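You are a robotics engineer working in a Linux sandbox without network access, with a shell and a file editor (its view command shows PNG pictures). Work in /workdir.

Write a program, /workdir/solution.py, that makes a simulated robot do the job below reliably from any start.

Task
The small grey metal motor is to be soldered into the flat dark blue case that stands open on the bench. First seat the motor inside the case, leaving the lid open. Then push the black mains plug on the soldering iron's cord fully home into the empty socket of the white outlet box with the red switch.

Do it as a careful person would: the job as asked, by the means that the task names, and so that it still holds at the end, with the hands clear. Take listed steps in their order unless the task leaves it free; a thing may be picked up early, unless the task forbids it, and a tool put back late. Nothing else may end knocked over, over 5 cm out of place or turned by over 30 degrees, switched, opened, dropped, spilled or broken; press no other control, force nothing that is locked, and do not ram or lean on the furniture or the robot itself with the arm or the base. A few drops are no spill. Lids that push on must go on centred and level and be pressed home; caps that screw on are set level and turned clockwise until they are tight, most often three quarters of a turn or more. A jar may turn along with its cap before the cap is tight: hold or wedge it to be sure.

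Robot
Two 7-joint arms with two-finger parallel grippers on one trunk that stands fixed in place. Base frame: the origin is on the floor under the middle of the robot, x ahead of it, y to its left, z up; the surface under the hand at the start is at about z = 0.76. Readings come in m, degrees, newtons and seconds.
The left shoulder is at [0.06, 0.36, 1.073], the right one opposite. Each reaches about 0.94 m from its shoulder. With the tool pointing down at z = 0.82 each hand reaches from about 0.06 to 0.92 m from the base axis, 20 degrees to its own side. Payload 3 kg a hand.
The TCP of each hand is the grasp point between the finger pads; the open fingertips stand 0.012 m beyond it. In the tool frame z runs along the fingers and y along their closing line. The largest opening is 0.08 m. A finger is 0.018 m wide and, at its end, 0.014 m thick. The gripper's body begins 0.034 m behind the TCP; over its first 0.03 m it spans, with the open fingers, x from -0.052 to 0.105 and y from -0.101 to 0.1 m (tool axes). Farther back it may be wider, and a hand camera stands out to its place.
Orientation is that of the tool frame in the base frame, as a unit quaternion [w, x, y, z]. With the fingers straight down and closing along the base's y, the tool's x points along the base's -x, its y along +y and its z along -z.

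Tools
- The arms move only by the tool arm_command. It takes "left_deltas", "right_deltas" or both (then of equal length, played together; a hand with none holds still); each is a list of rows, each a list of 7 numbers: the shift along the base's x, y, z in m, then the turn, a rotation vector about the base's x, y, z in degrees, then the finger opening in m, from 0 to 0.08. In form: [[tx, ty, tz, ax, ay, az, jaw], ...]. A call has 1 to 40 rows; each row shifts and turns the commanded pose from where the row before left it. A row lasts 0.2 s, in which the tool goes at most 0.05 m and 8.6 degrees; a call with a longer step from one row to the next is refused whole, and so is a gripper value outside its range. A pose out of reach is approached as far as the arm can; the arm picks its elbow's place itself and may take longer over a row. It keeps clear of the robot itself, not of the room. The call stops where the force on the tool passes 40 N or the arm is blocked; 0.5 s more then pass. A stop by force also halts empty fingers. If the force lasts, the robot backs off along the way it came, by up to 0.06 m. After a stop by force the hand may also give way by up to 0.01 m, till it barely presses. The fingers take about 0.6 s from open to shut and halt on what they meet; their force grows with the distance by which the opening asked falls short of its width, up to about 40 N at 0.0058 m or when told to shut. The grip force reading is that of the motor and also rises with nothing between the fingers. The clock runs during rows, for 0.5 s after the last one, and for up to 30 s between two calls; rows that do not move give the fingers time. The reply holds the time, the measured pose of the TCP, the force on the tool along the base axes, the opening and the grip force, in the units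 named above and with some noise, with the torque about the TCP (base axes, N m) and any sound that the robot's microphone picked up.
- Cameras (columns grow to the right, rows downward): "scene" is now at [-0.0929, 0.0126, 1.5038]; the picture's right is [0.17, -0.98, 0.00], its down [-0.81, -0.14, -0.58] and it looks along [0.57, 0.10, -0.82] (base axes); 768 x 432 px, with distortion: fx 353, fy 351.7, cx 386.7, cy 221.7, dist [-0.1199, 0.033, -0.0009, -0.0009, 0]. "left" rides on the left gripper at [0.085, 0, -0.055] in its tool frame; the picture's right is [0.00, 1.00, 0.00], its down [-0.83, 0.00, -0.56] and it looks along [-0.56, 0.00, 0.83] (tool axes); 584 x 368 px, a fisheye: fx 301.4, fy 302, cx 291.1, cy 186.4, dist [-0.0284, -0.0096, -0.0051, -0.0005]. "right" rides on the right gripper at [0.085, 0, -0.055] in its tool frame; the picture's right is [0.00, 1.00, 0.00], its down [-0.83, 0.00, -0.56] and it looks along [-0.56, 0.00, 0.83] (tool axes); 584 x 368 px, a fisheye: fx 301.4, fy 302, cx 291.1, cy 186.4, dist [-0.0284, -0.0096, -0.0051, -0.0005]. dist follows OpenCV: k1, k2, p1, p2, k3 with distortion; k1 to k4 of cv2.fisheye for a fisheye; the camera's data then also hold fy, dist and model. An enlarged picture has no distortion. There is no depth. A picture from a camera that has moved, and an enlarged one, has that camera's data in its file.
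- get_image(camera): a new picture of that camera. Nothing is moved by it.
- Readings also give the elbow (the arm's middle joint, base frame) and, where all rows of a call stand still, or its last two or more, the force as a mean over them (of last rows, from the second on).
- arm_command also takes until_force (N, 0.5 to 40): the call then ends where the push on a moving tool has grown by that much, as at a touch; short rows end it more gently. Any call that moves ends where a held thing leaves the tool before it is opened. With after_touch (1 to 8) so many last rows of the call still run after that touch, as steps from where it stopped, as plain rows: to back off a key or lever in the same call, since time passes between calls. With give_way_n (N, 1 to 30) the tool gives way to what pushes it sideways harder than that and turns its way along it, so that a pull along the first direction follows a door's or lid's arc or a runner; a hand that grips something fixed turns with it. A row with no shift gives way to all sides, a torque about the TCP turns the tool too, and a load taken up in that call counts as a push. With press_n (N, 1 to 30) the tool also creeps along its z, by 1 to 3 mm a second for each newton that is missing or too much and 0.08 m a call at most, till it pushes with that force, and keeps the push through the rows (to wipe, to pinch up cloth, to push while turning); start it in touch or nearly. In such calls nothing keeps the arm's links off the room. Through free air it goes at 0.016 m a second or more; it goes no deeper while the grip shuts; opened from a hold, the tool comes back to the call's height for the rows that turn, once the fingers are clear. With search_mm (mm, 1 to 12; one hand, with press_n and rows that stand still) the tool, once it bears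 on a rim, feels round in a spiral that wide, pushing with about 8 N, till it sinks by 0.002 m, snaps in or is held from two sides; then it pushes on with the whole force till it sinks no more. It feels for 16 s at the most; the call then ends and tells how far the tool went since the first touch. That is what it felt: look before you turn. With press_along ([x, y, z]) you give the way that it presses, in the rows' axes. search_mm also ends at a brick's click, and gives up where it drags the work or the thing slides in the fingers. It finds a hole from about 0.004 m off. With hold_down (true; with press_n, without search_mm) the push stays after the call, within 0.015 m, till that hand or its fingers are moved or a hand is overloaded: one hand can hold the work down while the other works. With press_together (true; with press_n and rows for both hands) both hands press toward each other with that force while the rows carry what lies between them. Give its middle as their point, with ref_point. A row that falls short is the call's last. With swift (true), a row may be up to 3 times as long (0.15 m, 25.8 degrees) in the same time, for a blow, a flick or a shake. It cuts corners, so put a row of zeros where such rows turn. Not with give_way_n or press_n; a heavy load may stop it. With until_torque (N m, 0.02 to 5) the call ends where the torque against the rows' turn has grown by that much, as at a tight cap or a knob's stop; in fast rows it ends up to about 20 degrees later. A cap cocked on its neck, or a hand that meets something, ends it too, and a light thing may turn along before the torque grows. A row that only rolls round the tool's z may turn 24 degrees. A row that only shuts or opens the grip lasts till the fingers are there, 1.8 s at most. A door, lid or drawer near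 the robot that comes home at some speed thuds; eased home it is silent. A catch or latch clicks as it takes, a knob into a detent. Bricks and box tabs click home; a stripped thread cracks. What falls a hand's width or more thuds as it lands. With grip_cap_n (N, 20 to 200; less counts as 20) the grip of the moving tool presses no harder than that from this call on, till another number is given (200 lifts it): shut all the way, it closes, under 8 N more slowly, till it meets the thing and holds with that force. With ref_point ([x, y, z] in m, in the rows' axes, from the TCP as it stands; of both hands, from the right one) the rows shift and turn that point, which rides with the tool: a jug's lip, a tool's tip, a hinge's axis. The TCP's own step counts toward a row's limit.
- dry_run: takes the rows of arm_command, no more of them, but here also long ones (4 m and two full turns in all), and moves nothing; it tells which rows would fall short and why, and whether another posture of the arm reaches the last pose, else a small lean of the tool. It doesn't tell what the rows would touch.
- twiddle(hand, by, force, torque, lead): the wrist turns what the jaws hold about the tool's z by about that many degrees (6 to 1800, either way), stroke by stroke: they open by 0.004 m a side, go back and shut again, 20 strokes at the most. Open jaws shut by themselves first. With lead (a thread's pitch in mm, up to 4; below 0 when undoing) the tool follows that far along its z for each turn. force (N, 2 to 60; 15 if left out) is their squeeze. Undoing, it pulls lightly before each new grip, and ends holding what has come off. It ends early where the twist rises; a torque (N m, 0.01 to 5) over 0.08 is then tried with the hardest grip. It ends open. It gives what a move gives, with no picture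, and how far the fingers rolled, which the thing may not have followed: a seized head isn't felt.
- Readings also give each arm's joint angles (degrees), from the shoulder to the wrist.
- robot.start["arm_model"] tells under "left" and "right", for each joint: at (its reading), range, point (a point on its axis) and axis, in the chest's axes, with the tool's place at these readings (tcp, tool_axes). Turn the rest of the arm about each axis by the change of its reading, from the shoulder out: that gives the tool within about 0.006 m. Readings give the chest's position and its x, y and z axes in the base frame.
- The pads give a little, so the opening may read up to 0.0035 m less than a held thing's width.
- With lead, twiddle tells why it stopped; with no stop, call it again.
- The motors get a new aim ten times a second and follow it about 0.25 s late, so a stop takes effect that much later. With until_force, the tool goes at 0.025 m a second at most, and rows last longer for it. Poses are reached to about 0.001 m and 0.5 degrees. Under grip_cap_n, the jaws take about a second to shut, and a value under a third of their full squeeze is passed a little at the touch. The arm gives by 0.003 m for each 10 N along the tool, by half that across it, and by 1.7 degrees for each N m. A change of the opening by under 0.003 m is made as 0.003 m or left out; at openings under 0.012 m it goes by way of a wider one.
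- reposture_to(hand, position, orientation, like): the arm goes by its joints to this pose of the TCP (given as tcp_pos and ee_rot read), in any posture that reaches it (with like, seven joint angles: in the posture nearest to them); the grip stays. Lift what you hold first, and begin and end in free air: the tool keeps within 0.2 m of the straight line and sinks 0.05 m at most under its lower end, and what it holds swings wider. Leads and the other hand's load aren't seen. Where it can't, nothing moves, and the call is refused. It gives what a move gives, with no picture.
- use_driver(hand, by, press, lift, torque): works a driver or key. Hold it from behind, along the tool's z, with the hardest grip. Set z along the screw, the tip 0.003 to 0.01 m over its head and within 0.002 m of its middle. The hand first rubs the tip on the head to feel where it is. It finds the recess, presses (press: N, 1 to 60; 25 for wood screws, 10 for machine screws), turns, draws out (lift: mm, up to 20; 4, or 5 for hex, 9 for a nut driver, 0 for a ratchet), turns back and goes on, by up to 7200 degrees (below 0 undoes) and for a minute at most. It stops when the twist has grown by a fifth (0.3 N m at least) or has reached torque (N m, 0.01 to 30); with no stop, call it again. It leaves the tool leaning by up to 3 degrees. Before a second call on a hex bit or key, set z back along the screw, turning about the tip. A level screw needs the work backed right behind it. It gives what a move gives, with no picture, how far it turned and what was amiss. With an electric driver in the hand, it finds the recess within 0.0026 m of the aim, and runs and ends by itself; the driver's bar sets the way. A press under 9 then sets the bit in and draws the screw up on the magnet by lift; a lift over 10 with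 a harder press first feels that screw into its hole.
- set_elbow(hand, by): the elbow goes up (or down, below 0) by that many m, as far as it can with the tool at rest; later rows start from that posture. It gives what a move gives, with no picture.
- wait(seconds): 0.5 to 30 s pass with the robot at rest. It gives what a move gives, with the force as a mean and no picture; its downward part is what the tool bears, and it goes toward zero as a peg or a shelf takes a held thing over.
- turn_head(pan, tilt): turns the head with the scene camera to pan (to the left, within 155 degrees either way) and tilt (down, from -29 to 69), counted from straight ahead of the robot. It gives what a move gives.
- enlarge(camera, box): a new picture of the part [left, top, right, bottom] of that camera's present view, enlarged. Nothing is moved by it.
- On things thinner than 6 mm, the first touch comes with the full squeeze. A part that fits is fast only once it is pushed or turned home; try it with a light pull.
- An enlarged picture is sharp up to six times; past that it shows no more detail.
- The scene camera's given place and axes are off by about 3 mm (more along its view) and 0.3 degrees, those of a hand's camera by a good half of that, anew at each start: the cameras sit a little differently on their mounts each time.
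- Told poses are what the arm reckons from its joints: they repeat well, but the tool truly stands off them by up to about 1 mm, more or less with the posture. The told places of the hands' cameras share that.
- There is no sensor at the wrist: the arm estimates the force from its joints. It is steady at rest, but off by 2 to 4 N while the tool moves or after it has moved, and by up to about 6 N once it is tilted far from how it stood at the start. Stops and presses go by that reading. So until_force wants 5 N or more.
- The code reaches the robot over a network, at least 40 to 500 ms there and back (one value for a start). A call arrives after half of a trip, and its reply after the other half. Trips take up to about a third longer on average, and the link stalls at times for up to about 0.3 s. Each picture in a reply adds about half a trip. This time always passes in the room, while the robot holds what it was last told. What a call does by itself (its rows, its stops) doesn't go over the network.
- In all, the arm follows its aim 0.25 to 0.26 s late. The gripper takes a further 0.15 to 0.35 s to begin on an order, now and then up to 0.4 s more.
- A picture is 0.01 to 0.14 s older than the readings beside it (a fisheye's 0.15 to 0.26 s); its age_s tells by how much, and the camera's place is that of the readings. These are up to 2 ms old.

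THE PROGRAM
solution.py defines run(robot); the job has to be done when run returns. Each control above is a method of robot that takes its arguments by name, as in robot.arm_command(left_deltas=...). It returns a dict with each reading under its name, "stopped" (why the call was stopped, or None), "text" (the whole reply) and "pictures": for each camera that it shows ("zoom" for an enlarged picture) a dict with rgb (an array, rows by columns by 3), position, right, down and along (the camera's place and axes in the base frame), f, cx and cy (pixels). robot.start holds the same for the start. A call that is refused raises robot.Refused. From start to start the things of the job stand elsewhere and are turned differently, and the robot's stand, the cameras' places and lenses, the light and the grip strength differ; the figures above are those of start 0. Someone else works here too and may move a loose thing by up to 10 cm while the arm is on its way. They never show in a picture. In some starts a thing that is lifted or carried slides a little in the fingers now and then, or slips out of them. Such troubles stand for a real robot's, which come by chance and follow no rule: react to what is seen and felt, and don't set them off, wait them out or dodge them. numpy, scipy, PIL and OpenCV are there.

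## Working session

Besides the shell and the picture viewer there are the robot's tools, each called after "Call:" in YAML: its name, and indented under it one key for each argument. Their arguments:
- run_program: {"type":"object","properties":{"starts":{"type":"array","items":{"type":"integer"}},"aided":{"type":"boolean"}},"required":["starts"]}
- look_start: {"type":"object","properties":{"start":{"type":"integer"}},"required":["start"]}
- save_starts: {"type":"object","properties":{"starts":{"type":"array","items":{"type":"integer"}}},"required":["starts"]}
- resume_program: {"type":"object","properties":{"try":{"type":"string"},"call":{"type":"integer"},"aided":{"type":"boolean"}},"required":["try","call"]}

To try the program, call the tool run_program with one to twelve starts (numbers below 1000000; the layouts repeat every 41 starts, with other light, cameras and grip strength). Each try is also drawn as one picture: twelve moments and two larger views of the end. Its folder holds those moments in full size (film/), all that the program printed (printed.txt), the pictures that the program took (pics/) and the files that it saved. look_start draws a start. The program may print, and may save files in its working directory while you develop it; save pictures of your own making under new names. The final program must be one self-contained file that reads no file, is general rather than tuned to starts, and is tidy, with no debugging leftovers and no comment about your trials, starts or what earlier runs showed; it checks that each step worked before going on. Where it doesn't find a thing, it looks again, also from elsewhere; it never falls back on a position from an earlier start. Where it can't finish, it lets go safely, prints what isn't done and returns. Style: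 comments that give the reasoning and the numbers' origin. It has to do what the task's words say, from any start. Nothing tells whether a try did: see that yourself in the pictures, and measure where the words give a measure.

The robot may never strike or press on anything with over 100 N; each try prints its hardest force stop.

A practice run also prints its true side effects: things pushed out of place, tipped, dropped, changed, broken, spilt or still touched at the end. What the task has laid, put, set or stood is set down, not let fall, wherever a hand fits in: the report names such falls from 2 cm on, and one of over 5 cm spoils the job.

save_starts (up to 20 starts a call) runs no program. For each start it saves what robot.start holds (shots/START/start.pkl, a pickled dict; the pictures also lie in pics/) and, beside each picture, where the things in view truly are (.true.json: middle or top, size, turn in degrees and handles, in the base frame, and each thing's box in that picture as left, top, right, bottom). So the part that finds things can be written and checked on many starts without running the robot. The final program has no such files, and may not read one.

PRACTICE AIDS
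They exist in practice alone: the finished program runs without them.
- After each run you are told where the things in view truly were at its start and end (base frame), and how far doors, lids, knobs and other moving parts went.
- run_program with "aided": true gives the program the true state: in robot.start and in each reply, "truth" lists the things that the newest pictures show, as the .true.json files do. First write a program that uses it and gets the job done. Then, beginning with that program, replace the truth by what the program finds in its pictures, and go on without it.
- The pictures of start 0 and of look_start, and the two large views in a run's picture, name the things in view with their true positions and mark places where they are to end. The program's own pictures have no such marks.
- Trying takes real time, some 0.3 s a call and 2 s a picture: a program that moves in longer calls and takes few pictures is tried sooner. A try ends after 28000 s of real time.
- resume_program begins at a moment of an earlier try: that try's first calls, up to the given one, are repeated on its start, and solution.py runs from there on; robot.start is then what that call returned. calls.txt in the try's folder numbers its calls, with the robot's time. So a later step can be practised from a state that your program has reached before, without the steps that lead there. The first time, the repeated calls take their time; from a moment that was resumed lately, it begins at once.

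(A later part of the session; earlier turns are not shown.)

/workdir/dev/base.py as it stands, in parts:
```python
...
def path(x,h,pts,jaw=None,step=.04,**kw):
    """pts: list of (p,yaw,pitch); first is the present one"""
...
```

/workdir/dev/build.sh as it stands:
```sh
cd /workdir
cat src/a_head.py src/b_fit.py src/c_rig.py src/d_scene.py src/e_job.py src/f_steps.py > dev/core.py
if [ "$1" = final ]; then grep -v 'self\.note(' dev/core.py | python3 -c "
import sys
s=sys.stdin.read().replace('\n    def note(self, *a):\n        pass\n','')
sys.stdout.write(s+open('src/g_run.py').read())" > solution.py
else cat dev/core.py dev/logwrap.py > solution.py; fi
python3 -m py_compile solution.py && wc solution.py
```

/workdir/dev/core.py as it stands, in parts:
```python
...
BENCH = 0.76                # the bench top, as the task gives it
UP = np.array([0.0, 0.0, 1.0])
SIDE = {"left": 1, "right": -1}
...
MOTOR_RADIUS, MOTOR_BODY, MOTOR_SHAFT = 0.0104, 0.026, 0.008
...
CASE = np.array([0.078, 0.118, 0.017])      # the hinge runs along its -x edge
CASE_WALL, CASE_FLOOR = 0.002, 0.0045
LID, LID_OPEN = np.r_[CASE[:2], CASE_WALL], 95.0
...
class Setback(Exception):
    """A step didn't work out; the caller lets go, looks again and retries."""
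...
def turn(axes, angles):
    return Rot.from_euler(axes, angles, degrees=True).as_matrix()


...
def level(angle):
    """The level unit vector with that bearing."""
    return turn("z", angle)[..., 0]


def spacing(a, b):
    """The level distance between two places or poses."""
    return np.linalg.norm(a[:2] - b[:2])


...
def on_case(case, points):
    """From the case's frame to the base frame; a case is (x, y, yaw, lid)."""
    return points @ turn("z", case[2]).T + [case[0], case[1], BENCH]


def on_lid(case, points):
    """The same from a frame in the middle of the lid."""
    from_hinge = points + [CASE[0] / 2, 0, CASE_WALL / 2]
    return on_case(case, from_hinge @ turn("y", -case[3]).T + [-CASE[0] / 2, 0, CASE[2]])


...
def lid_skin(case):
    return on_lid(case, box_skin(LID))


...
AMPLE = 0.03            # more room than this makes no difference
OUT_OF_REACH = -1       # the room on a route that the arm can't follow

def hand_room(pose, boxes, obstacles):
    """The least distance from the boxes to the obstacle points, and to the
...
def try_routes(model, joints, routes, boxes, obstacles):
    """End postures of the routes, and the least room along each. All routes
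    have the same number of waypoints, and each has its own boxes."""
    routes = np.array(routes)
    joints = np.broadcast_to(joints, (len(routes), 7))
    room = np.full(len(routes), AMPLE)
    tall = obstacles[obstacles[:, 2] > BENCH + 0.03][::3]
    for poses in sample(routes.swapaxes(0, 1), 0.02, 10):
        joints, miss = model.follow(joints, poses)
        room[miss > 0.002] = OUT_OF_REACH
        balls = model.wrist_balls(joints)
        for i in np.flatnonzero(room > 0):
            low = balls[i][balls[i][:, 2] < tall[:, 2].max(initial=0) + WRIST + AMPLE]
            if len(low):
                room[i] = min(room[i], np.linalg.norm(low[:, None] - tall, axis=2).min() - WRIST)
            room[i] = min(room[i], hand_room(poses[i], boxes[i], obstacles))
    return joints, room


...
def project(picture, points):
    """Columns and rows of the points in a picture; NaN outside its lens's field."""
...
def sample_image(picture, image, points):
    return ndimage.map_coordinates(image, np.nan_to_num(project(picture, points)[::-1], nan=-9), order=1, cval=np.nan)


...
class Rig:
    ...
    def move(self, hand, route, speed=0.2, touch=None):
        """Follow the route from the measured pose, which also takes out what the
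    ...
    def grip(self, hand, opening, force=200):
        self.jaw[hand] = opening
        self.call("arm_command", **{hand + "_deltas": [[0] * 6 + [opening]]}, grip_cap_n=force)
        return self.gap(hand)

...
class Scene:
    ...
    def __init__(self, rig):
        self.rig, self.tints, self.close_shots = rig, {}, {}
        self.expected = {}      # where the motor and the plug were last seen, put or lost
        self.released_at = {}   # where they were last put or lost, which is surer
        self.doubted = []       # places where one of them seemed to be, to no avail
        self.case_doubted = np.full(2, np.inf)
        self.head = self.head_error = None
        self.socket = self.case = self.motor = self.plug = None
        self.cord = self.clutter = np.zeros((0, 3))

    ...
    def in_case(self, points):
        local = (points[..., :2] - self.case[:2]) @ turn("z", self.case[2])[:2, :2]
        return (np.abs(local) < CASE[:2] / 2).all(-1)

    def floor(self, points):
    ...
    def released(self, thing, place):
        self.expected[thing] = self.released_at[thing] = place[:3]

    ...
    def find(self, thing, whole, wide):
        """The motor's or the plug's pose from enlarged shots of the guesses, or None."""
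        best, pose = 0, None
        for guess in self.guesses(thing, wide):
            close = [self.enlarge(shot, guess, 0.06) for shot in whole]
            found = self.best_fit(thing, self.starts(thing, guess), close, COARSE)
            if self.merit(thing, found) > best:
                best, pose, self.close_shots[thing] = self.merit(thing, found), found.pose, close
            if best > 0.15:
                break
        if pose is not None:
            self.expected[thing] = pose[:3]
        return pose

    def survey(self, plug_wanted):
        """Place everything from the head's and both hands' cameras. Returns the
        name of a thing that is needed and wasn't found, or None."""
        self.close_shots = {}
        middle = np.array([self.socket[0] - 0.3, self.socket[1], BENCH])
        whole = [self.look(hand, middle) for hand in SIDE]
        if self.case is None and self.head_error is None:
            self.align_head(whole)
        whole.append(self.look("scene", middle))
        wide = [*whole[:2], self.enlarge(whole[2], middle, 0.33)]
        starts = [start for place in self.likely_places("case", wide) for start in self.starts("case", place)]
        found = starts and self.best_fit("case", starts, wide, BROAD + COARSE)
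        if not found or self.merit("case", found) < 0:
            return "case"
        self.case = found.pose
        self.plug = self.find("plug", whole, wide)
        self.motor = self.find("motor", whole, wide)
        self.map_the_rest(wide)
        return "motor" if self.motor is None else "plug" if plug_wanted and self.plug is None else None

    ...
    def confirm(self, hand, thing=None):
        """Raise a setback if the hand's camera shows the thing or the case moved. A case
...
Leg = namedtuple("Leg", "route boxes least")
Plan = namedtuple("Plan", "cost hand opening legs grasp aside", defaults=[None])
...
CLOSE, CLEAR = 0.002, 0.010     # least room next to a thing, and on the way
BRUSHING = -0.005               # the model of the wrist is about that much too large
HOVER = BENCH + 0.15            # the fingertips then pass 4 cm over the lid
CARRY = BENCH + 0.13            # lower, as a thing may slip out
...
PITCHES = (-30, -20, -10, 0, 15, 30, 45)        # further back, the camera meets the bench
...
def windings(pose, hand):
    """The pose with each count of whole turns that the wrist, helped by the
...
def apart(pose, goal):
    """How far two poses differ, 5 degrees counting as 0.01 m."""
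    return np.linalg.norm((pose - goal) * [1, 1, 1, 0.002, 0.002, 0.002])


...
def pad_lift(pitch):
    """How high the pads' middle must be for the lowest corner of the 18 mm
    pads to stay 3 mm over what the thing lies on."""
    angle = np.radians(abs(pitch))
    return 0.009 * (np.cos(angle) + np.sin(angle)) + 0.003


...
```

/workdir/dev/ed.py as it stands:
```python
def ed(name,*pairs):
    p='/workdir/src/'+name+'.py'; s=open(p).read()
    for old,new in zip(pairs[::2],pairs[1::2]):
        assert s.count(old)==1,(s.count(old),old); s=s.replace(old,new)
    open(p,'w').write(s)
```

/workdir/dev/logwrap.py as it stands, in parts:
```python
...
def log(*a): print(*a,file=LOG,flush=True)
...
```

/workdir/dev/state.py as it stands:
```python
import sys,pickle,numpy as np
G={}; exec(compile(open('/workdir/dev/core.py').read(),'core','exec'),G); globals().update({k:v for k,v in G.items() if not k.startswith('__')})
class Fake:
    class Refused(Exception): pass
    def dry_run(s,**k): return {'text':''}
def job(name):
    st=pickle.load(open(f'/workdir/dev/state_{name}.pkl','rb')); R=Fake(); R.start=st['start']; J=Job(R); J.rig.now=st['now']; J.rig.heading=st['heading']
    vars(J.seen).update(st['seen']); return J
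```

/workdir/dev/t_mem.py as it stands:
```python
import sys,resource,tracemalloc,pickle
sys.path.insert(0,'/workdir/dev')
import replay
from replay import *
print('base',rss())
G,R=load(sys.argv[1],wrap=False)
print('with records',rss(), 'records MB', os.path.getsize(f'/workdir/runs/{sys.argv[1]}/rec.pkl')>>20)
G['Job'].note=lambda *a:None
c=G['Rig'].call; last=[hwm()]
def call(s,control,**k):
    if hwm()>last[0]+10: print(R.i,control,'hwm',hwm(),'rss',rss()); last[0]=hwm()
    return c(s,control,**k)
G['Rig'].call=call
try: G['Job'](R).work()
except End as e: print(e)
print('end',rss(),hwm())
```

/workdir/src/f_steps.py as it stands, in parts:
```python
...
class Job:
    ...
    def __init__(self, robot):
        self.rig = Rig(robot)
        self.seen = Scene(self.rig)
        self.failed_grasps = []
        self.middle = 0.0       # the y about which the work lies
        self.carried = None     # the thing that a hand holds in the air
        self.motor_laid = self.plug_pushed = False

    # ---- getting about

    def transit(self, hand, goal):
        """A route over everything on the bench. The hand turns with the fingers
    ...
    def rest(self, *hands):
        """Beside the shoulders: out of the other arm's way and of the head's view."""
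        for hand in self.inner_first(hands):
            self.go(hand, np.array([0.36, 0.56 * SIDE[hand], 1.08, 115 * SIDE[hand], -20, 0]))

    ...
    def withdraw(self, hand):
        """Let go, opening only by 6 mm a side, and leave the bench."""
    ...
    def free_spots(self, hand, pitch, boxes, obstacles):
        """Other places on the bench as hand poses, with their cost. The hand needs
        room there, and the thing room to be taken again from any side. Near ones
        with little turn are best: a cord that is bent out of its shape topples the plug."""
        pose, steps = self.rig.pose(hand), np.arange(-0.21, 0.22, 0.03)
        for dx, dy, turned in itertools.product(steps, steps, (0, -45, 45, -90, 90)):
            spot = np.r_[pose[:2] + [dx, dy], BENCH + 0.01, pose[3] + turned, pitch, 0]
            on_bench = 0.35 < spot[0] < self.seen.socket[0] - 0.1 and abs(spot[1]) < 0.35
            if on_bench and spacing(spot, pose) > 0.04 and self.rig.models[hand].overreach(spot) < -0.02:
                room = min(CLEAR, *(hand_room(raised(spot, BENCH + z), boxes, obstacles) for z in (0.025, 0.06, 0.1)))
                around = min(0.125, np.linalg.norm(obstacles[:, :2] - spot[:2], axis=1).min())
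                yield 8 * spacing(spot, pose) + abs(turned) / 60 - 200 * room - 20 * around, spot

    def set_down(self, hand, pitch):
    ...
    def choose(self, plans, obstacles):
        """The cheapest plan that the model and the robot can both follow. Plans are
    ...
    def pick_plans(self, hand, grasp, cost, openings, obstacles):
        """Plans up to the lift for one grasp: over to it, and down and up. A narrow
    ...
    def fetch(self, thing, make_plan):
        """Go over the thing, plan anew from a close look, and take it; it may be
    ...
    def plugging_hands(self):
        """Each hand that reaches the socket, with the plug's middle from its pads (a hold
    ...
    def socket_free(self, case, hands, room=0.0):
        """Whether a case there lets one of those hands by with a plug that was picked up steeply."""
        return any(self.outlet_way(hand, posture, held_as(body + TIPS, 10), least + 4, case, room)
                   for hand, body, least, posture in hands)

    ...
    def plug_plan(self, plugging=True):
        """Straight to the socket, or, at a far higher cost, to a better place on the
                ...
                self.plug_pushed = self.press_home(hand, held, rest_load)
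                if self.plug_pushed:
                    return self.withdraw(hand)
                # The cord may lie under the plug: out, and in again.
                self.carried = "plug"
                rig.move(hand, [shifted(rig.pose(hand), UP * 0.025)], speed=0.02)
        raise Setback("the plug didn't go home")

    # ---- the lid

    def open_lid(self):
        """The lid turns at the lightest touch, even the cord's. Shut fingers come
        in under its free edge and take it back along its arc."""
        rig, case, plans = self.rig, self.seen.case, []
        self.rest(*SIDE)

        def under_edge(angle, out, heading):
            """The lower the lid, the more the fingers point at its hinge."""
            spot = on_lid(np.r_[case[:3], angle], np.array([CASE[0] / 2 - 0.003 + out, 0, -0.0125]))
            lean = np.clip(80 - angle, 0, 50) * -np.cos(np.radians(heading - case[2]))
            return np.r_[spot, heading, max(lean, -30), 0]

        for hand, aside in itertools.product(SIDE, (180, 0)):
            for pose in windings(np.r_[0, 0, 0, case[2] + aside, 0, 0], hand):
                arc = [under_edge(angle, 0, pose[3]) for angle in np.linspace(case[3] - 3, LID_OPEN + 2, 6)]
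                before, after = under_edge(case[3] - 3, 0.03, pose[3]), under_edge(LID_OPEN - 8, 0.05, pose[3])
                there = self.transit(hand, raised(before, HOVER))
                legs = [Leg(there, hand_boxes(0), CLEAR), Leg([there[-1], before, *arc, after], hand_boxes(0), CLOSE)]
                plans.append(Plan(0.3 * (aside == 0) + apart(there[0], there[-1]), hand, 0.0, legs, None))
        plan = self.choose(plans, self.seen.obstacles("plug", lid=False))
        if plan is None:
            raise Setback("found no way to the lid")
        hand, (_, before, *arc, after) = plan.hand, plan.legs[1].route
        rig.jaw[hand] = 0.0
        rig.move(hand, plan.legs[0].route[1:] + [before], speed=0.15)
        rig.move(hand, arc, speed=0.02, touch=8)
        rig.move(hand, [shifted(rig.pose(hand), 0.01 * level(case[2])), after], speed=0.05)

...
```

```bash
cd /workdir && python3 - <<'E'
import sys; sys.path.insert(0,'/workdir/dev')
from ed import ed
ed('a_head','''def on_lid(case, points):''','''def off_case(case, points):
    """How far the points lie outside the case's walls, seen from above."""
    local = (points[..., :2] - case[:2]) @ turn("z", case[2])[:2, :2]
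    return (np.abs(local) - CASE[:2] / 2).max(-1)


def on_lid(case, points):''',
'''        for i in np.flatnonzero(room > 0):''','''        for i in np.flatnonzero(room > BRUSHING):''',
'''OUT_OF_REACH = -1 ''','''BRUSHING = -0.005       # the model of the wrist is about that much too large
OUT_OF_REACH = -1 ''')
ed('e_job','''BRUSHING = -0.005               # the model of the wrist is about that much too large
''','')
ed('d_scene','''        local = (points[..., :2] - self.case[:2]) @ turn("z", self.case[2])[:2, :2]
        return (np.abs(local) < CASE[:2] / 2).all(-1)
''','''        return off_case(self.case, points) < 0
''','''        self.released_at = {}   # where they were last put or lost, which is surer
''','''        self.released_at = {}   # where they were last put or lost, which is surer
        self.first_seen = {}
''','''            self.expected[thing] = pose[:3]
        return pose
''','''            self.expected[thing] = pose[:3]
            self.first_seen.setdefault(thing, pose[:3])
        return pose
''','''        self.case = found.pose
        self.plug = self.find("plug", whole, wide)
        self.motor = self.find("motor", whole, wide)
''','''        inside = "motor" not in self.expected or self.in_case(self.expected["motor"])
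        self.case = found.pose
        self.plug = self.find("plug", whole, wide)
        if inside and self.case[3] < 70:
            # The lid now covers the motor's place, so it is looked for once that is up again.
            self.motor = np.r_[on_case(self.case, UP * (CASE_FLOOR + MOTOR_RADIUS)), self.case[2], 0, 0]
            self.expected["motor"] = self.motor[:3]
        else:
            self.motor = self.find("motor", whole, wide)
''')
ed('f_steps','''        room there, and the thing room to be taken again from any side. Near ones
        with little turn are best: a cord that is bent out of its shape topples the plug."""
''','''        room there, and the thing room to be taken again from any side. Near ones with
        little turn are best, towards where it first lay: a cord that is bent out of its
        shape topples the plug, and one that is drawn out drags the case along."""
''','''                yield 8 * spacing(spot, pose) + abs(turned) / 60 - 200 * room - 20 * around, spot
''','''                way = 7 * spacing(spot, pose) + 3 * spacing(spot, self.seen.first_seen[self.carried])
                yield way + abs(turned) / 60 - 200 * room - 20 * around, spot
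''','''        self.plug_pushed = False
        plan = self.fetch("plug", self.plug_plan)
''','''        self.plug_pushed = False
        if plan := self.case_plan():
            return self.shift_case(plan)
        plan = self.fetch("plug", self.plug_plan)
''','''    # ---- the lid

''','''    # ---- the case and its lid

    def case_moves(self, hands, around):
        """The three best changes of the case's place that free the way to the socket, with
        their cost. They stay under the 5 cm and 30 degrees by which the task counts a thing
        out of place, and keep the lid off the plug."""
        case, moves = self.seen.case, []
        for far, way, turned in itertools.product((0.015, 0.03, 0.043), range(0, 360, 30), (0, -24, 24)):
            change = np.r_[far * level(way)[:2], turned, 0]
            if off_case(case + change, around).min() > CLEAR:
                by_plug = np.linalg.norm(lid_skin(case + change) - self.seen.plug[:3], axis=1).min()
                moves.append((20 * far + abs(turned) / 60 - 20 * min(by_plug, 0.07), change))
        moves.sort(key=lambda move: move[0])
        return list(itertools.islice((move for move in moves if self.socket_free(case + move[1], hands, 0.008)), 3))

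    def case_plan(self):
        """If the lid bars every way of the plug to the socket: a plan to take the case
        by a side wall, with the hand's long side along the lid, and slide it. Else None."""
        case, hands = self.seen.case, list(self.plugging_hands())
        if self.socket_free(case, hands):
            return None
        self.rest(*SIDE)
        if (plan := self.plug_plan()) and plan.aside is None:
            return None
        obstacles, plans = self.seen.obstacles("motor", "plug", "clutter"), []
        around = obstacles[off_case(case, obstacles) > 0.012]       # the lid leans out by 7 mm
        moves = self.case_moves(hands, around)
        for hand, side, heading, pitch in itertools.product(SIDE, (1, -1), (0, 180), PITCHES):
            spot = np.array([0.015, side * (CASE[1] - CASE_WALL) / 2, CASE_FLOOR + pad_lift(pitch)])
            grasp = np.r_[on_case(case, spot), case[2] + heading, pitch, 0]
            picks = self.pick_plans(hand, grasp, 0.004 * abs(pitch), (0.022,), obstacles)
            for pick, (cost, change) in itertools.product(picks, moves):
                there, down = pick.legs
                slid = np.r_[on_case(case + change, spot), pick.grasp[3] + change[2], pitch, 0]
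                if hand_room(slid, down.boxes, around) > CLOSE:
                    legs = [there, down._replace(route=down.route[:4]),
                            Leg([pick.grasp, slid], down.boxes, OUT_OF_REACH)]
                    plans.append(pick._replace(cost=pick.cost + cost, legs=legs))
        return self.choose(plans, obstacles)

    def shift_case(self, plan):
        """Slide the case, slowly enough for the motor to stay put in it; it stops at anything in its way."""
        rig, seen, hand = self.rig, self.seen, plan.hand
        _, back, near, grasp = plan.legs[1].route
        rig.jaw[hand] = plan.opening
        rig.move(hand, plan.legs[0].route[1:], speed=0.2)
        rig.move(hand, [back, near, near], speed=0.08)
        seen.confirm(hand)
        if rig.move(hand, [grasp], speed=0.025, touch=8) and (rig.pose(hand) - grasp)[2] > 0.004:
            raise Setback("the fingers met something above the case's wall")
        if rig.grip(hand, 0.0) > CASE_WALL + 0.003:
            raise Setback("the fingers closed on more than the case's wall")
        rig.move(hand, [plan.legs[2].route[-1]], speed=0.02, touch=12)
        pose = rig.pose(hand)
        spin = turn("z", pose[3] - grasp[3])
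        middle, motor = (pose[:3] + spin @ (point - grasp[:3]) for point in (on_case(seen.case, 0 * UP), seen.motor[:3]))
        seen.case = np.r_[middle[:2], seen.case[2] + pose[3] - grasp[3], seen.case[3]]
        seen.released("motor", motor)
        self.withdraw(hand)

''','''        def under_edge(angle, out, heading):
            """The lower the lid, the more the fingers point at its hinge."""
            spot = on_lid(np.r_[case[:3], angle], np.array([CASE[0] / 2 - 0.003 + out, 0, -0.0125]))
            lean = np.clip(80 - angle, 0, 50) * -np.cos(np.radians(heading - case[2]))
            return np.r_[spot, heading, max(lean, -30), 0]

        for hand, aside in itertools.product(SIDE, (180, 0)):
            for pose in windings(np.r_[0, 0, 0, case[2] + aside, 0, 0], hand):
                arc = [under_edge(angle, 0, pose[3]) for angle in np.linspace(case[3] - 3, LID_OPEN + 2, 6)]
                before, after = under_edge(case[3] - 3, 0.03, pose[3]), under_edge(LID_OPEN - 8, 0.05, pose[3])
''','''        def under_edge(angle, out, heading, most):
            """The lower the lid, the more the fingers point at its hinge, as far as the
            reach allows; upright ones lift the edge by friction."""
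            spot = on_lid(np.r_[case[:3], angle], np.array([CASE[0] / 2 - 0.003 + out, 0, -0.0125]))
            lean = np.clip(80 - angle, 0, most) * -np.cos(np.radians(heading - case[2]))
            return np.r_[spot, heading, max(lean, -30), 0]

        for hand, aside, most in itertools.product(SIDE, (180, 0), (50, 15, 0)):
            for pose in windings(np.r_[0, 0, 0, case[2] + aside, 0, 0], hand):
                arc = [under_edge(angle, 0, pose[3], most) for angle in np.linspace(case[3] - 3, LID_OPEN + 2, 6)]
                before = under_edge(case[3] - 3, 0.03, pose[3], most)
                after = under_edge(LID_OPEN - 8, 0.05, pose[3], most)
''','''                plans.append(Plan(0.3 * (aside == 0) + apart(there[0], there[-1]), hand, 0.0, legs, None))
''','''                cost = 0.3 * (aside == 0) - most / 25 + apart(there[0], there[-1])
                plans.append(Plan(cost, hand, 0.0, legs, None))
''')
E
bash dev/build.sh; awk 'length>120' src/*.py; cat > dev/t_shift.py <<'E'
from state import *
import time
J=job('031_start34'); t=time.time()
J.rest=lambda *a:None
cm=J.case_moves
J.case_moves=lambda *a:(print(r:=cm(*a)),r)[1]
p=J.case_plan(); print(time.time()-t)
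print(p.hand,p.cost,p.grasp.round(3),p.legs[2].route[-1].round(3))
for cost,ch in cm(list(J.plugging_hands()),(o:=J.seen.obstacles("motor", "plug", "clutter"))[off_case(J.seen.case,o)>0.012]):
    c=J.seen.case; J.seen.case=c+ch; q=J.plug_plan(); print(ch.round(3),q and (q.cost,q.aside,q.grasp.round(2))); J.seen.case=c
E
cd dev && python3 -c "
import numpy as np; np.set_printoptions(suppress=True,precision=3); exec(open('t_shift.py').read())"
```

```text
 1842 11840 97998 solution.py
        middle, motor = (pose[:3] + spin @ (point - grasp[:3]) for point in (on_case(seen.case, 0 * UP), seen.motor[:3]))
[(np.float64(-0.3136391836176271), array([  0.015,   0.026, -24.   ,   0.   ])), (-0.14000000000000035, array([  0.022,   0.037, -24.   ,   0.   ])), (np.float64(-0.0757686472315302), array([  0.  ,   0.03, -24.  ,   0.  ]))]
2.960167407989502
left 0.31969414971570886 [  0.707   0.095   0.778 296.138 -10.      0.   ] [  0.711   0.143   0.778 272.138 -10.      0.   ]
[  0.015   0.026 -24.      0.   ] (np.float64(1.7699892004008133), None, array([  0.65,   0.16,   0.8 , 117.97,  48.71,   0.06]))
[  0.022   0.037 -24.      0.   ] (np.float64(0.8796407938990018), None, array([  0.65,   0.16,   0.8 , 117.97,  50.71,   0.06]))
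[  0.     0.03 -24.     0.  ] (np.float64(1.563167346618842), None, array([  0.65,   0.16,   0.8 , 117.97,  48.71,   0.06]))
```

```bash
cd /workdir && python3 - <<'E'
import sys; sys.path.insert(0,'/workdir/dev')
from ed import ed
ed('f_steps','''        pose = rig.pose(hand)
        spin = turn("z", pose[3] - grasp[3])
        middle, motor = (pose[:3] + spin @ (point - grasp[:3]) for point in (on_case(seen.case, 0 * UP), seen.motor[:3]))
        seen.case = np.r_[middle[:2], seen.case[2] + pose[3] - grasp[3], seen.case[3]]
        seen.released("motor", motor)
''','''        pose, places = rig.pose(hand), np.array([np.r_[seen.case[:2], BENCH], seen.motor[:3]])
        middle, motor = pose[:3] + (places - grasp[:3]) @ turn("z", pose[3] - grasp[3]).T
        seen.case = np.r_[middle[:2], seen.case[2] + pose[3] - grasp[3], seen.case[3]]
        seen.released("motor", motor)
''')
ed('b_fit','''def sample_image(picture, image, points):
    return ndimage.map_coordinates(image, np.nan_to_num(project(picture, points)[::-1], nan=-9), order=1, cval=np.nan)
''','''def sample_image(picture, image, points):
    """The image's values at the points; large grids go in slices, to spare memory."""
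    if points.size > 300000:
        return np.concatenate([sample_image(picture, image, part) for part in np.array_split(points, 8)])
    return ndimage.map_coordinates(image, np.nan_to_num(project(picture, points)[::-1], nan=-9), order=1, cval=np.nan)
''')
E
bash dev/build.sh; awk 'length>120' src/*.py; python3 dev/t_mem.py 028_start52; cp dev/core.py dev/cores/032.py; ls runs | tail -2
```

```text
 1844 11860 98208 solution.py
base 43
with records 126 records MB 38
6 enlarge hwm 157 rss 157
7 dry_run hwm 192 rss 176
20 enlarge hwm 229 rss 229
23 dry_run hwm 291 rss 240
Setback: stopped in row 9 (right hand): the held thing left the tool; the commanded pose is now the measured one
59 dry_run hwm 310 rss 291
Setback: stopped in row 3 (left hand): the held thing left the tool; the commanded pose is now the measured one
Setback: stopped in row 12 (left hand): the held thing left the tool; the commanded pose is now the measured one
Done.
end 282 313
030_start40
031_start34
```

Call:
run_program:
  starts: [34,75,116,17,38]
  aided: true

```text
start 34: the program ran to its end; ended at 421 s after 300 calls; force stops 0; side effects: plastic case was pushed out of place; picture: runs/032_start34/film.png
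truly, at the start (base frame, m): small motor middle [0.475, 0.347, 0.77], turned -59.0 degrees; flat bit case middle [0.751, 0.132, 0.768], turned -64.0 degrees; soldering iron plug middle [0.644, 0.173, 0.781], turned 26.0 degrees; socket middle [0.935, 0.09, 0.79], turned -90.0 degrees; blue bottle cap middle [0.8, -0.245, 0.871], turned -90.0 degrees; white solvent dish middle [0.64, -0.24, 0.777], turned -90.0 degrees; steel parts dish middle [0.72, -0.13, 0.77], turned -90.0 degrees; alcohol bottle middle [0.8, -0.245, 0.818], turned -90.0 degrees; large screwdriver middle [0.76, 0.385, 0.771], turned -15.0 degrees; soldering iron cord middle [0.677, 0.321, 0.767]; spliced stiff wire middle [0.822, -0.144, 0.763], turned -82.0 degrees; wire nippers middle [0.758, 0.437, 0.767], turned 5.0 degrees; nipper handle middle [0.766, 0.39, 0.778], turned to 29.8 degrees (shut 0.0, open 30.0); bit case lid middle [0.732, 0.171, 0.816], turned to 95.0 degrees (shut 0.0, open 95.0); small screwdriver middle [0.783, 0.342, 0.767], turned -18.0 degrees; test lamp middle [0.89, -0.095, 0.784], turned -85.0 degrees
truly, at the end (base frame, m): small motor middle [0.722, 0.164, 0.775], turned -174.0 degrees; flat bit case middle [0.701, 0.178, 0.768], turned -174.0 degrees; soldering iron plug middle [0.935, 0.09, 0.804], turned -90.0 degrees; socket middle [0.935, 0.09, 0.79], turned -90.0 degrees; blue bottle cap middle [0.8, -0.245, 0.871], turned -90.0 degrees; bit case lid middle [0.745, 0.183, 0.816], turned to 95.0 degrees (shut 0.0, open 95.0); soldering iron cord middle [0.719, 0.313, 0.774]; steel parts dish middle [0.72, -0.13, 0.77], turned -90.0 degrees; large screwdriver middle [0.76, 0.385, 0.771], turned -15.0 degrees; white solvent dish middle [0.64, -0.24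, 0.777], turned -90.0 degrees; alcohol bottle middle [0.8, -0.245, 0.818], turned -90.0 degrees; nipper handle middle [0.766, 0.39, 0.778], turned to 29.8 degrees (shut 0.0, open 30.0); small screwdriver middle [0.783, 0.342, 0.767], turned -18.0 degrees; spliced stiff wire middle [0.822, -0.144, 0.763], turned -82.0 degrees; wire nippers middle [0.758, 0.437, 0.767], turned 5.0 degrees; red test probe middle [0.82, 0.419, 0.77], turned -138.0 degrees
truly, parts that move: nipper handle turns from 0 (shut) to 30 (open) degrees: 29.8 at the start, 29.8 to 29.8 on the way, 29.8 at the end; bit case lid turns from 0 (shut) to 95 (open) degrees: 95 at the start, 87.5 to 95 on the way, 95 at the end; iron temperature wheel turns from -125 (shut) to 125 (open) degrees: 25 at the start, 25 to 25 on the way, 25 at the end; tweezer leaf turns from 0 (shut) to 3 (open) degrees: 3.2 at the start, 3.2 to 3.2 on the way, 3.2 at the end; bench outlet switch turns from -12 (shut) to 12 (open) degrees: -12 at the start, -12 to -12 on the way, -12 at the end; cells drawer slides from 0 (shut) to 105 (open) mm: 0 at the start, 0 to 0 on the way, 0 at the end; capacitors drawer slides from 0 (shut) to 105 (open) mm: 0 at the start, 0 to 0 on the way, 0 at the end; stand solder reel turns from -720 (shut) to 720 (open) degrees: 0 at the start, 0 to 0 on the way, 0 at the end
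Setback: the plug can't be brought to an angle that reaches the socket
pushed 0.804 True; Done.

start 75: the program ran to its end; ended at 801 s after 552 calls; force stops 0; side effects: plastic case was pushed out of place; picture: runs/032_start75/film.png
truly, at the start (base frame, m): small motor middle [0.475, 0.347, 0.77], turned -59.0 degrees; flat bit case middle [0.751, 0.132, 0.768], turned -64.0 degrees; soldering iron plug middle [0.644, 0.173, 0.781], turned 26.0 degrees; socket middle [0.935, 0.09, 0.79], turned -90.0 degrees; blue bottle cap middle [0.8, -0.245, 0.871], turned -90.0 degrees; white solvent dish middle [0.64, -0.24, 0.777], turned -90.0 degrees; steel parts dish middle [0.72, -0.13, 0.77], turned -90.0 degrees; large screwdriver middle [0.76, 0.385, 0.771], turned -15.0 degrees; alcohol bottle middle [0.8, -0.245, 0.818], turned -90.0 degrees; soldering iron cord middle [0.677, 0.321, 0.767]; spliced stiff wire middle [0.822, -0.144, 0.763], turned -82.0 degrees; wire nippers middle [0.758, 0.437, 0.767], turned 5.0 degrees; bit case lid middle [0.732, 0.171, 0.816], turned to 95.0 degrees (shut 0.0, open 95.0); nipper handle middle [0.766, 0.39, 0.778], turned to 29.8 degrees (shut 0.0, open 30.0); iron temperature wheel middle [0.674, 0.646, 0.778], turned to 25.0 degrees (shut -125.0, open 125.0); black meter lead middle [0.723, 0.581, 0.763]
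truly, at the end (base frame, m): small motor middle [0.695, 0.13, 0.774], turned -118.0 degrees; flat bit case middle [0.654, 0.149, 0.768], turned -118.0 degrees; soldering iron plug middle [0.935, 0.09, 0.804], turned -90.0 degrees; socket middle [0.935, 0.09, 0.79], turned -90.0 degrees; blue bottle cap middle [0.8, -0.245, 0.871], turned -90.0 degrees; bit case lid middle [0.675, 0.188, 0.816], turned to 95.0 degrees (shut 0.0, open 95.0); soldering iron cord middle [0.699, 0.299, 0.77]; steel parts dish middle [0.72, -0.13, 0.77], turned -90.0 degrees; large screwdriver middle [0.76, 0.385, 0.771], turned -15.0 degrees; white solvent dish middle [0.64, -0.24, 0.777], turned -90.0 degrees; alcohol bottle middle [0.8, -0.245, 0.818], turned -90.0 degrees; nipper handle middle [0.766, 0.39, 0.778], turned to 29.8 degrees (shut 0.0, open 30.0); small screwdriver middle [0.783, 0.342, 0.767], turned -18.0 degrees; spliced stiff wire middle [0.822, -0.144, 0.763], turned -82.0 degrees; wire nippers middle [0.758, 0.437, 0.767], turned 5.0 degrees; red test probe middle [0.82, 0.419, 0.77], turned -138.0 degrees
truly, parts that move: bit case lid turns from 0 (shut) to 95 (open) degrees: 95 at the start, 88.7 to 95 on the way, 95 at the end; nipper handle turns from 0 (shut) to 30 (open) degrees: 29.8 at the start, 29.8 to 29.8 on the way, 29.8 at the end; iron temperature wheel turns from -125 (shut) to 125 (open) degrees: 25 at the start, 25 to 25 on the way, 25 at the end; tweezer leaf turns from 0 (shut) to 3 (open) degrees: 3.2 at the start, 3.2 to 3.2 on the way, 3.2 at the end; bench outlet switch turns from -12 (shut) to 12 (open) degrees: -12 at the start, -12 to -12 on the way, -12 at the end; cells drawer slides from 0 (shut) to 105 (open) mm: 0 at the start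, 0 to 0 on the way, 0 at the end; capacitors drawer slides from 0 (shut) to 105 (open) mm: 0 at the start, 0 to 0 on the way, 0 at the end; sleeves drawer slides from 0 (shut) to 105 (open) mm: 0 at the start, 0 to 0 on the way, 0 at the end
Setback: stopped in row 4 (left hand): the held thing left the tool; the commanded pose is now the measured one
Setback: the plug can't be brought to an angle that reaches the socket
Setback: stopped in row 5 (left hand): the held thing left the tool; the commanded pose is now the measured one
Setback: stopped in row 4 (left hand): the held thing left the tool; the commanded pose is now the measured one
Setback: stopped in row 1 (left hand): the held thing left the tool; the commanded pose is now the measured one
pushed 0.804 True; Done.

start 116: the program ran to its end; ended at 233 s after 162 calls; force stops 0; side effects: none; picture: runs/032_start116/film.png
truly, at the start (base frame, m): small motor middle [0.475, 0.347, 0.77], turned -59.0 degrees; flat bit case middle [0.751, 0.132, 0.768], turned -64.0 degrees; soldering iron plug middle [0.644, 0.173, 0.781], turned 26.0 degrees; socket middle [0.935, 0.09, 0.79], turned -90.0 degrees; large screwdriver middle [0.76, 0.385, 0.771], turned -15.0 degrees; soldering iron cord middle [0.677, 0.321, 0.767]; white solvent dish middle [0.64, -0.24, 0.777], turned -90.0 degrees; nipper handle middle [0.765, 0.39, 0.778], turned to 29.8 degrees (shut 0.0, open 30.0); blue bottle cap middle [0.8, -0.245, 0.871], turned -90.0 degrees; bit case lid middle [0.732, 0.171, 0.816], turned to 95.0 degrees (shut 0.0, open 95.0); wire nippers middle [0.758, 0.437, 0.767], turned 5.0 degrees; small screwdriver middle [0.783, 0.342, 0.767], turned -18.0 degrees; steel parts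 dish middle [0.72, -0.13, 0.77], turned -90.0 degrees; red test probe middle [0.82, 0.419, 0.77], turned -137.0 degrees; alcohol bottle middle [0.8, -0.245, 0.818], turned -90.0 degrees; black test probe middle [0.809, 0.489, 0.766], turned 10.0 degrees
truly, at the end (base frame, m): small motor middle [0.758, 0.134, 0.775], turned -67.0 degrees; flat bit case middle [0.748, 0.134, 0.768], turned -67.0 degrees; soldering iron plug middle [0.935, 0.09, 0.804], turned -90.0 degrees; socket middle [0.935, 0.09, 0.79], turned -90.0 degrees; blue bottle cap middle [0.8, -0.245, 0.871], turned -90.0 degrees; bit case lid middle [0.731, 0.175, 0.816], turned to 95.0 degrees (shut 0.0, open 95.0); soldering iron cord middle [0.708, 0.315, 0.771]; steel parts dish middle [0.72, -0.13, 0.77], turned -90.0 degrees; large screwdriver middle [0.76, 0.385, 0.771], turned -15.0 degrees; white solvent dish middle [0.64, -0.24, 0.777], turned -90.0 degrees; nipper handle middle [0.765, 0.39, 0.778], turned to 29.8 degrees (shut 0.0, open 30.0); alcohol bottle middle [0.8, -0.245, 0.818], turned -90.0 degrees; small screwdriver middle [0.783, 0.342, 0.767], turned -18.0 degrees; spliced stiff wire middle [0.822, -0.144, 0.763], turned -82.0 degrees; wire nippers middle [0.758, 0.437, 0.767], turned 5.0 degrees; red test probe middle [0.82, 0.419, 0.77], turned -137.0 degrees
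truly, parts that move: nipper handle turns from 0 (shut) to 30 (open) degrees: 29.8 at the start, 29.8 to 29.8 on the way, 29.8 at the end; bit case lid turns from 0 (shut) to 95 (open) degrees: 95 at the start, 95 to 95 on the way, 95 at the end; tweezer leaf turns from 0 (shut) to 3 (open) degrees: 3.2 at the start, 3.2 to 3.2 on the way, 3.2 at the end; iron temperature wheel turns from -125 (shut) to 125 (open) degrees: 25 at the start, 25 to 25 on the way, 25 at the end; bench outlet switch turns from -12 (shut) to 12 (open) degrees: -12 at the start, -12 to -12 on the way, -12 at the end; stand solder reel turns from -720 (shut) to 720 (open) degrees: 0 at the start, 0 to 0 on the way, 0 at the end; salvage drawer slides from 0 (shut) to 105 (open) mm: 0 at the start, 0 to 0 on the way, 0 at the end; sleeves drawer slides from 0 (shut) to 105 (open) mm: 0 at the start, 0 to 0 on the way, 0 at the end
Setback: the plug can't be brought to an angle that reaches the socket
pushed 0.804 True; Done.

start 17: the program ran to its end; ended at 380 s after 213 calls; force stops 0; side effects: none; picture: runs/032_start17/film.png
truly, at the start (base frame, m): small motor middle [0.415, 0.155, 0.77], turned -146.0 degrees; flat bit case middle [0.742, -0.155, 0.768], turned 167.0 degrees; soldering iron plug middle [0.616, -0.067, 0.781], turned 108.0 degrees; socket middle [0.935, -0.11, 0.79], turned -90.0 degrees; large screwdriver middle [0.76, 0.185, 0.771], turned -15.0 degrees; soldering iron cord middle [0.642, 0.14, 0.765]; nipper handle middle [0.765, 0.19, 0.778], turned to 29.8 degrees (shut 0.0, open 30.0); small screwdriver middle [0.783, 0.142, 0.767], turned -18.0 degrees; wire nippers middle [0.758, 0.237, 0.767], turned 5.0 degrees; white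 solvent dish middle [0.64, -0.44, 0.777], turned -90.0 degrees; steel parts dish middle [0.72, -0.33, 0.77], turned -90.0 degrees; red test probe middle [0.82, 0.218, 0.77], turned -137.0 degrees; old toothbrush middle [0.843, 0.204, 0.767], turned -37.0 degrees; black test probe middle [0.809, 0.289, 0.766], turned 10.0 degrees; blue bottle cap middle [0.8, -0.445, 0.871], turned -90.0 degrees; red meter plug middle [0.83, 0.342, 0.793], turned -87.0 degrees
truly, at the end (base frame, m): small motor middle [0.734, -0.15, 0.775], turned -13.0 degrees; flat bit case middle [0.742, -0.155, 0.768], turned 167.0 degrees; soldering iron plug middle [0.935, -0.11, 0.804], turned -90.0 degrees; socket middle [0.935, -0.11, 0.79], turned -90.0 degrees; blue bottle cap middle [0.8, -0.445, 0.871], turned -90.0 degrees; soldering iron cord middle [0.673, 0.137, 0.768]; steel parts dish middle [0.72, -0.33, 0.77], turned -90.0 degrees; large screwdriver middle [0.76, 0.185, 0.771], turned -15.0 degrees; white solvent dish middle [0.64, -0.44, 0.777], turned -90.0 degrees; nipper handle middle [0.765, 0.19, 0.778], turned to 29.8 degrees (shut 0.0, open 30.0); alcohol bottle middle [0.8, -0.445, 0.818], turned -90.0 degrees; bit case lid middle [0.785, -0.165, 0.816], turned to 95.0 degrees (shut 0.0, open 95.0); small screwdriver middle [0.783, 0.142, 0.767], turned -18.0 degrees; spliced stiff wire middle [0.822, -0.344, 0.763], turned -82.0 degrees; wire nippers middle [0.758, 0.237, 0.767], turned 5.0 degrees; red test probe middle [0.82, 0.218, 0.77], turned -137.0 degrees
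truly, parts that move: nipper handle turns from 0 (shut) to 30 (open) degrees: 29.8 at the start, 29.8 to 29.8 on the way, 29.8 at the end; bit case lid turns from 0 (shut) to 95 (open) degrees: 95 at the start, 95 to 95 on the way, 95 at the end; bench outlet switch turns from -12 (shut) to 12 (open) degrees: -12 at the start, -12 to -12 on the way, -12 at the end; tweezer leaf turns from 0 (shut) to 3 (open) degrees: 3.2 at the start, 3.2 to 3.2 on the way, 3.2 at the end; stand solder reel turns from -720 (shut) to 720 (open) degrees: 0 at the start, 0 to 0 on the way, 0 at the end; parts box lid turns from 0 (shut) to 110 (open) degrees: 91 at the start, 91 to 91 on the way, 91 at the end
Setback: the motor isn't where it was
Setback: stopped in row 10 (right hand): the held thing left the tool; the commanded pose is now the measured one
Setback: stopped in row 8 (right hand): the held thing left the tool; the commanded pose is now the measured one
pushed 0.804 True; Done.

start 38: the program ran to its end; ended at 233 s after 143 calls; force stops 0; side effects: none; picture: runs/032_start38/film.png
truly, at the start (base frame, m): small motor middle [0.289, 0.108, 0.77], turned -179.0 degrees; flat bit case middle [0.698, 0.028, 0.768], turned -41.0 degrees; soldering iron plug middle [0.644, 0.136, 0.781], turned 136.0 degrees; socket middle [0.885, 0.09, 0.79], turned -90.0 degrees; blue bottle cap middle [0.75, -0.245, 0.871], turned -90.0 degrees; white solvent dish middle [0.59, -0.24, 0.777], turned -90.0 degrees; steel parts dish middle [0.67, -0.13, 0.77], turned -90.0 degrees; alcohol bottle middle [0.75, -0.245, 0.818], turned -90.0 degrees; soldering iron cord middle [0.606, 0.355, 0.765]; large screwdriver middle [0.71, 0.385, 0.771], turned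 -15.0 degrees; spliced stiff wire middle [0.772, -0.144, 0.763], turned -82.0 degrees; bit case lid middle [0.665, 0.057, 0.816], turned to 95.0 degrees (shut 0.0, open 95.0); nipper handle middle [0.715, 0.39, 0.778], turned to 29.8 degrees (shut 0.0, open 30.0); small screwdriver middle [0.733, 0.342, 0.767], turned -18.0 degrees; wire nippers middle [0.708, 0.437, 0.767], turned 5.0 degrees; test lamp middle [0.84, -0.095, 0.784], turned -85.0 degrees
truly, at the end (base frame, m): small motor middle [0.701, 0.024, 0.774], turned 139.0 degrees; flat bit case middle [0.698, 0.028, 0.768], turned -41.0 degrees; soldering iron plug middle [0.885, 0.09, 0.804], turned -90.0 degrees; socket middle [0.885, 0.09, 0.79], turned -90.0 degrees; blue bottle cap middle [0.75, -0.245, 0.871], turned -90.0 degrees; soldering iron cord middle [0.626, 0.309, 0.772]; steel parts dish middle [0.67, -0.13, 0.77], turned -90.0 degrees; large screwdriver middle [0.71, 0.385, 0.771], turned -15.0 degrees; bit case lid middle [0.665, 0.057, 0.816], turned to 95.0 degrees (shut 0.0, open 95.0); white solvent dish middle [0.59, -0.24, 0.777], turned -90.0 degrees; nipper handle middle [0.715, 0.39, 0.778], turned to 29.8 degrees (shut 0.0, open 30.0); alcohol bottle middle [0.75, -0.245, 0.818], turned -90.0 degrees; small screwdriver middle [0.733, 0.342, 0.767], turned -18.0 degrees; wire nippers middle [0.708, 0.437, 0.767], turned 5.0 degrees; spliced stiff wire middle [0.772, -0.144, 0.763], turned -82.0 degrees; red test probe middle [0.77, 0.419, 0.77], turned -137.0 degrees
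truly, parts that move: bit case lid turns from 0 (shut) to 95 (open) degrees: 95 at the start, 95 to 95 on the way, 95 at the end; nipper handle turns from 0 (shut) to 30 (open) degrees: 29.8 at the start, 29.8 to 29.8 on the way, 29.8 at the end; iron temperature wheel turns from -125 (shut) to 125 (open) degrees: 25 at the start, 25 to 25 on the way, 25 at the end; tweezer leaf turns from 0 (shut) to 3 (open) degrees: 3.2 at the start, 3.2 to 3.2 on the way, 3.2 at the end; bench outlet switch turns from -12 (shut) to 12 (open) degrees: -12 at the start, -12 to -12 on the way, -12 at the end; cells drawer slides from 0 (shut) to 105 (open) mm: 0 at the start, 0 to 0 on the way, 0 at the end; capacitors drawer slides from 0 (shut) to 105 (open) mm: 0 at the start, 0 to 0 on the way, 0 at the end; stand solder reel turns from -720 (shut) to 720 (open) degrees: 0 at the start, 0 to 0 on the way, 0 at the end
Setback: the motor isn't where it was
pushed 0.804 True; Done.
```

```bash
cd /workdir && cat > dev/casemoves.py <<'E'
import sys,re
prev=None; n=0
for l in open(f'/workdir/runs/{sys.argv[1]}/log.txt').read().replace('\n ',' ').split('\n'):
    l=re.sub(r' +',' ',l)
    m=re.match(r'(\d+) \S+ (\w) (\[.*?\]) (\[.*?\]) (\[.*?\]) (\S+) .* C (\(.*?\)) (\S+)',l)
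    if m:
        n=m.group(1)
        if m.group(7,8)!=prev:
            prev=m.group(7,8); r=[round(float(x)) for x in m.group(4)[1:-1].split()]
            print(n,m.group(2),m.group(3),r,m.group(5),m.group(6),*prev)
    elif re.match(r'# (choose|held_plug)',l) or 'SETBACK' in l and 'plug_in' in l or 'pushed' in l: print('  ',n,l[:110])
E
python3 dev/casemoves.py 032_start34; echo; python3 dev/casemoves.py 032_start116; grep -rho '"name": *"[^"]*case[^"]*"' shots/*/pics/*.true.json | sort | uniq -c
```

```text
2 r [ 0.3602 -0.5599 1.0795] [-115, -20, 0] [1.1 1.7 0.3] 0.08 ([0.751, 0.132, 0.768], -64.0) 95.0
   27 # choose left 1.66 0.04 [121. 15.] [116. 15.] aside None 11.3s
   29 # choose left 1.57 0.04 [121. 15.] [116. 15.] aside None 7.3s
   63 # choose left 3.27 0.056 [-64. 15.] [-64. 15.] aside 15 0.4s
   63 # choose left 0.31 0.022 [296. -10.] [272. -10.] aside None 0.3s
70 l [0.7075 0.0957 0.7774] [296, -10, 0] [-0.7 0.7 2.3] 0.0021 ([0.754, 0.133, 0.768], -64.0) 95.0
71 l [0.7111 0.143 0.7772] [272, -10, 0] [-2. 0.2 -0.6] 0.0021 ([0.768, 0.159, 0.768], -88.0) 95.0
72 l [0.7112 0.1431 0.7772] [272, -10, 0] [-1.9 0.2 -0.6] 0.015 ([0.769, 0.159, 0.768], -88.0) 95.0
   91 # choose left 3.12 0.05 [132. -26.] [-0. 51.] aside None 0.7s
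   93 # choose left 2.92 0.05 [132. -26.] [-0. 51.] aside None 0.5s
102 l [0.6253 0.1667 0.8783] [132, -25, 0] [ 0.6 -0.9 0.7] 0.034 ([0.748, 0.165, 0.768], -97.0) 95.0
103 l [0.8696 0.064 0.8912] [0, 51, 0] [-0.4 -0.6 -0.2] 0.034 ([0.78, 0.2, 0.768], -142.0) 87.6
   107 # held_plug tips [25.3, 0.5, 30.7] pitch -25.6 socket [1.3, -2.0, 2.4] yaw -0.2 0.6s
115 l [0.8477 0.0891 0.8461] [0, 38, 0] [ 0.7 0. -0.1] 0.034 ([0.78, 0.2, 0.768], -142.0) 87.5
116 l [0.8497 0.0899 0.8039] [0, 38, 0] [0.7 2.5 3.6] 0.034 ([0.779, 0.2, 0.768], -142.0) 87.5
118 l [0.8626 0.0866 0.819 ] [0, 38, 0] [-0.5 -0.4 -0.3] 0.034 ([0.779, 0.2, 0.768], -142.0) 91.2
   121 # held_plug tips [27.6, 0.4, 25.7] pitch -22.6 socket [1.3, -2.0, 2.4] yaw -0.2 0.6s
131 l [0.8626 0.0887 0.8169] [0, 33, 0] [-0.9 -0.5 -1.1] 0.034 ([0.779, 0.2, 0.768], -142.0) 94.5
   134 # held_plug tips [27.3, 0.9, 25.4] pitch -21.7 socket [1.3, -2.0, 2.4] yaw -0.2 0.6s
140 l [0.8506 0.0894 0.8481] [0, 32, 0] [-1.2 0.4 -0.3] 0.034 ([0.779, 0.2, 0.768], -142.0) 94.6
143 l [0.8643 0.0886 0.8182] [0, 32, 0] [-0.6 1.2 0.1] 0.034 ([0.779, 0.2, 0.768], -142.0) 95.0
   146 # held_plug tips [26.7, 0.3, 25.8] pitch -21.1 socket [1.3, -2.0, 2.4] yaw -0.2 0.6s
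   158 # held_plug tips [26.8, 1.0, 25.5] pitch -20.7 socket [1.3, -2.0, 2.4] yaw -0.2 0.6s
   169 # held_plug tips [25.1, 0.7, 25.8] pitch -17.9 socket [1.3, -2.0, 2.4] yaw -0.2 0.6s
   181 # held_plug tips [16.1, 0.7, 31.6] pitch -7.7 socket [1.3, -2.0, 2.4] yaw -0.2 0.6s
   194 # plug_in [] SETBACK the plug can't be brought to an angle that reaches the socket
   195 # choose left -2.54 0.0 False [-0. 51.] aside None 0.2s
197 l [0.7784 0.0273 0.8198] [0, 51, 0] [-1.2 0.6 -0.5] 0.034 ([0.728, 0.191, 0.768], -170.0) 94.8
199 l [0.779 0.0294 0.7959] [0, 51, 0] [-0.6 0.1 0.6] 0.0469 ([0.728, 0.191, 0.768], -170.0) 94.9
   224 # choose left 1.48 0.05 [11. 54.] [-0. 50.] aside None 0.8s
   224 # choose left 1.48 0.05 [11. 54.] [-0. 50.] aside None 0.8s
   227 # choose left 1.34 0.05 [11. 54.] [-0. 50.] aside None 0.5s
237 l [0.8688 0.1153 0.8897] [0, 51, 0] [-1.5 -0.2 0.2] 0.034 ([0.699, 0.179, 0.768], -177.0) 95.0
   241 # held_plug tips [-5.9, 0.1, 34.7] pitch 29.9 socket [1.3, -2.1, 2.4] yaw -0.2 0.5s
   256 # held_plug tips [-17.8, -0.3, 30.3] pitch 46.9 socket [1.3, -2.1, 2.4] yaw -0.2 0.6s
   269 # held_plug tips [-22.8, 0.2, 27.3] pitch 54.3 socket [1.3, -2.1, 2.4] yaw -0.2 0.5s
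278 l [0.9272 0.0889 0.8244] [0, 55, 0] [-0.7 2.5 11.4] 0.034 ([0.699, 0.179, 0.769], -177.0) 95.0
279 l [0.9273 0.0891 0.8229] [0, 55, 0] [-9. 6.3 17.3] 0.034 ([0.7, 0.179, 0.769], -176.0) 95.0
280 l [0.9272 0.089 0.8192] [0, 55, 0] [-2.7 5.1 17.1] 0.034 ([0.7, 0.179, 0.77], -176.0) 95.0
281 l [0.9271 0.089 0.8191] [0, 55, 0] [0.4 3.9 5.4] 0.034 ([0.701, 0.179, 0.769], -175.0) 95.0
283 l [0.9218 0.0894 0.9066] [0, 55, 0] [-0.9 -0.6 -0.7] 0.0469 ([0.701, 0.178, 0.768], -174.0) 95.0

2 r [ 0.3595 -0.5602 1.0801] [-115, -20, 0] [0.9 0.2 0. ] 0.08 ([0.751, 0.132, 0.768], -64.0) 95.0
   27 # choose left 1.60 0.04 [120. 15.] [116. 15.] aside None 7.5s
   29 # choose left 1.52 0.04 [121. 15.] [116. 15.] aside None 4.8s
44 l [0.7483 0.1345 0.7775] [116, 15, 0] [ 0.5 -0.6 0.7] 0.032 ([0.75, 0.132, 0.768], -64.0) 95.0
   63 # choose left 1.26 0.05 [111. -30.] [-0. 45.] aside None 0.6s
   65 # choose left 1.14 0.05 [112. -30.] [-0. 45.] aside None 0.5s
74 l [0.6258 0.2079 0.8752] [112, -30, -1] [ 1.2 -0.7 -1. ] 0.0332 ([0.748, 0.134, 0.768], -67.0) 95.0
   79 # held_plug tips [0.5, -3.3, 36.5] pitch 20.5 socket [-0.1, 2.2, 2.6] yaw -0.0 0.6s
   79 # plug_in [] SETBACK the plug can't be brought to an angle that reaches the socket
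   86 # choose left -2.14 0.0 False [-0. 45.] aside None 0.2s
   112 # choose left 0.65 0.05 [-4. 41.] [-0. 45.] aside None 0.2s
   112 # choose left 0.65 0.05 [-4. 41.] [-0. 45.] aside None 0.2s
   115 # choose left 0.53 0.05 [-4. 41.] [-0. 45.] aside None 0.1s
   129 # held_plug tips [-13.9, -3.5, 33.2] pitch 46.1 socket [0.1, 2.6, 2.4] yaw 0.0 0.7s
     75 "name": "bit case lid"
     90 "name": "flat bit case"
```

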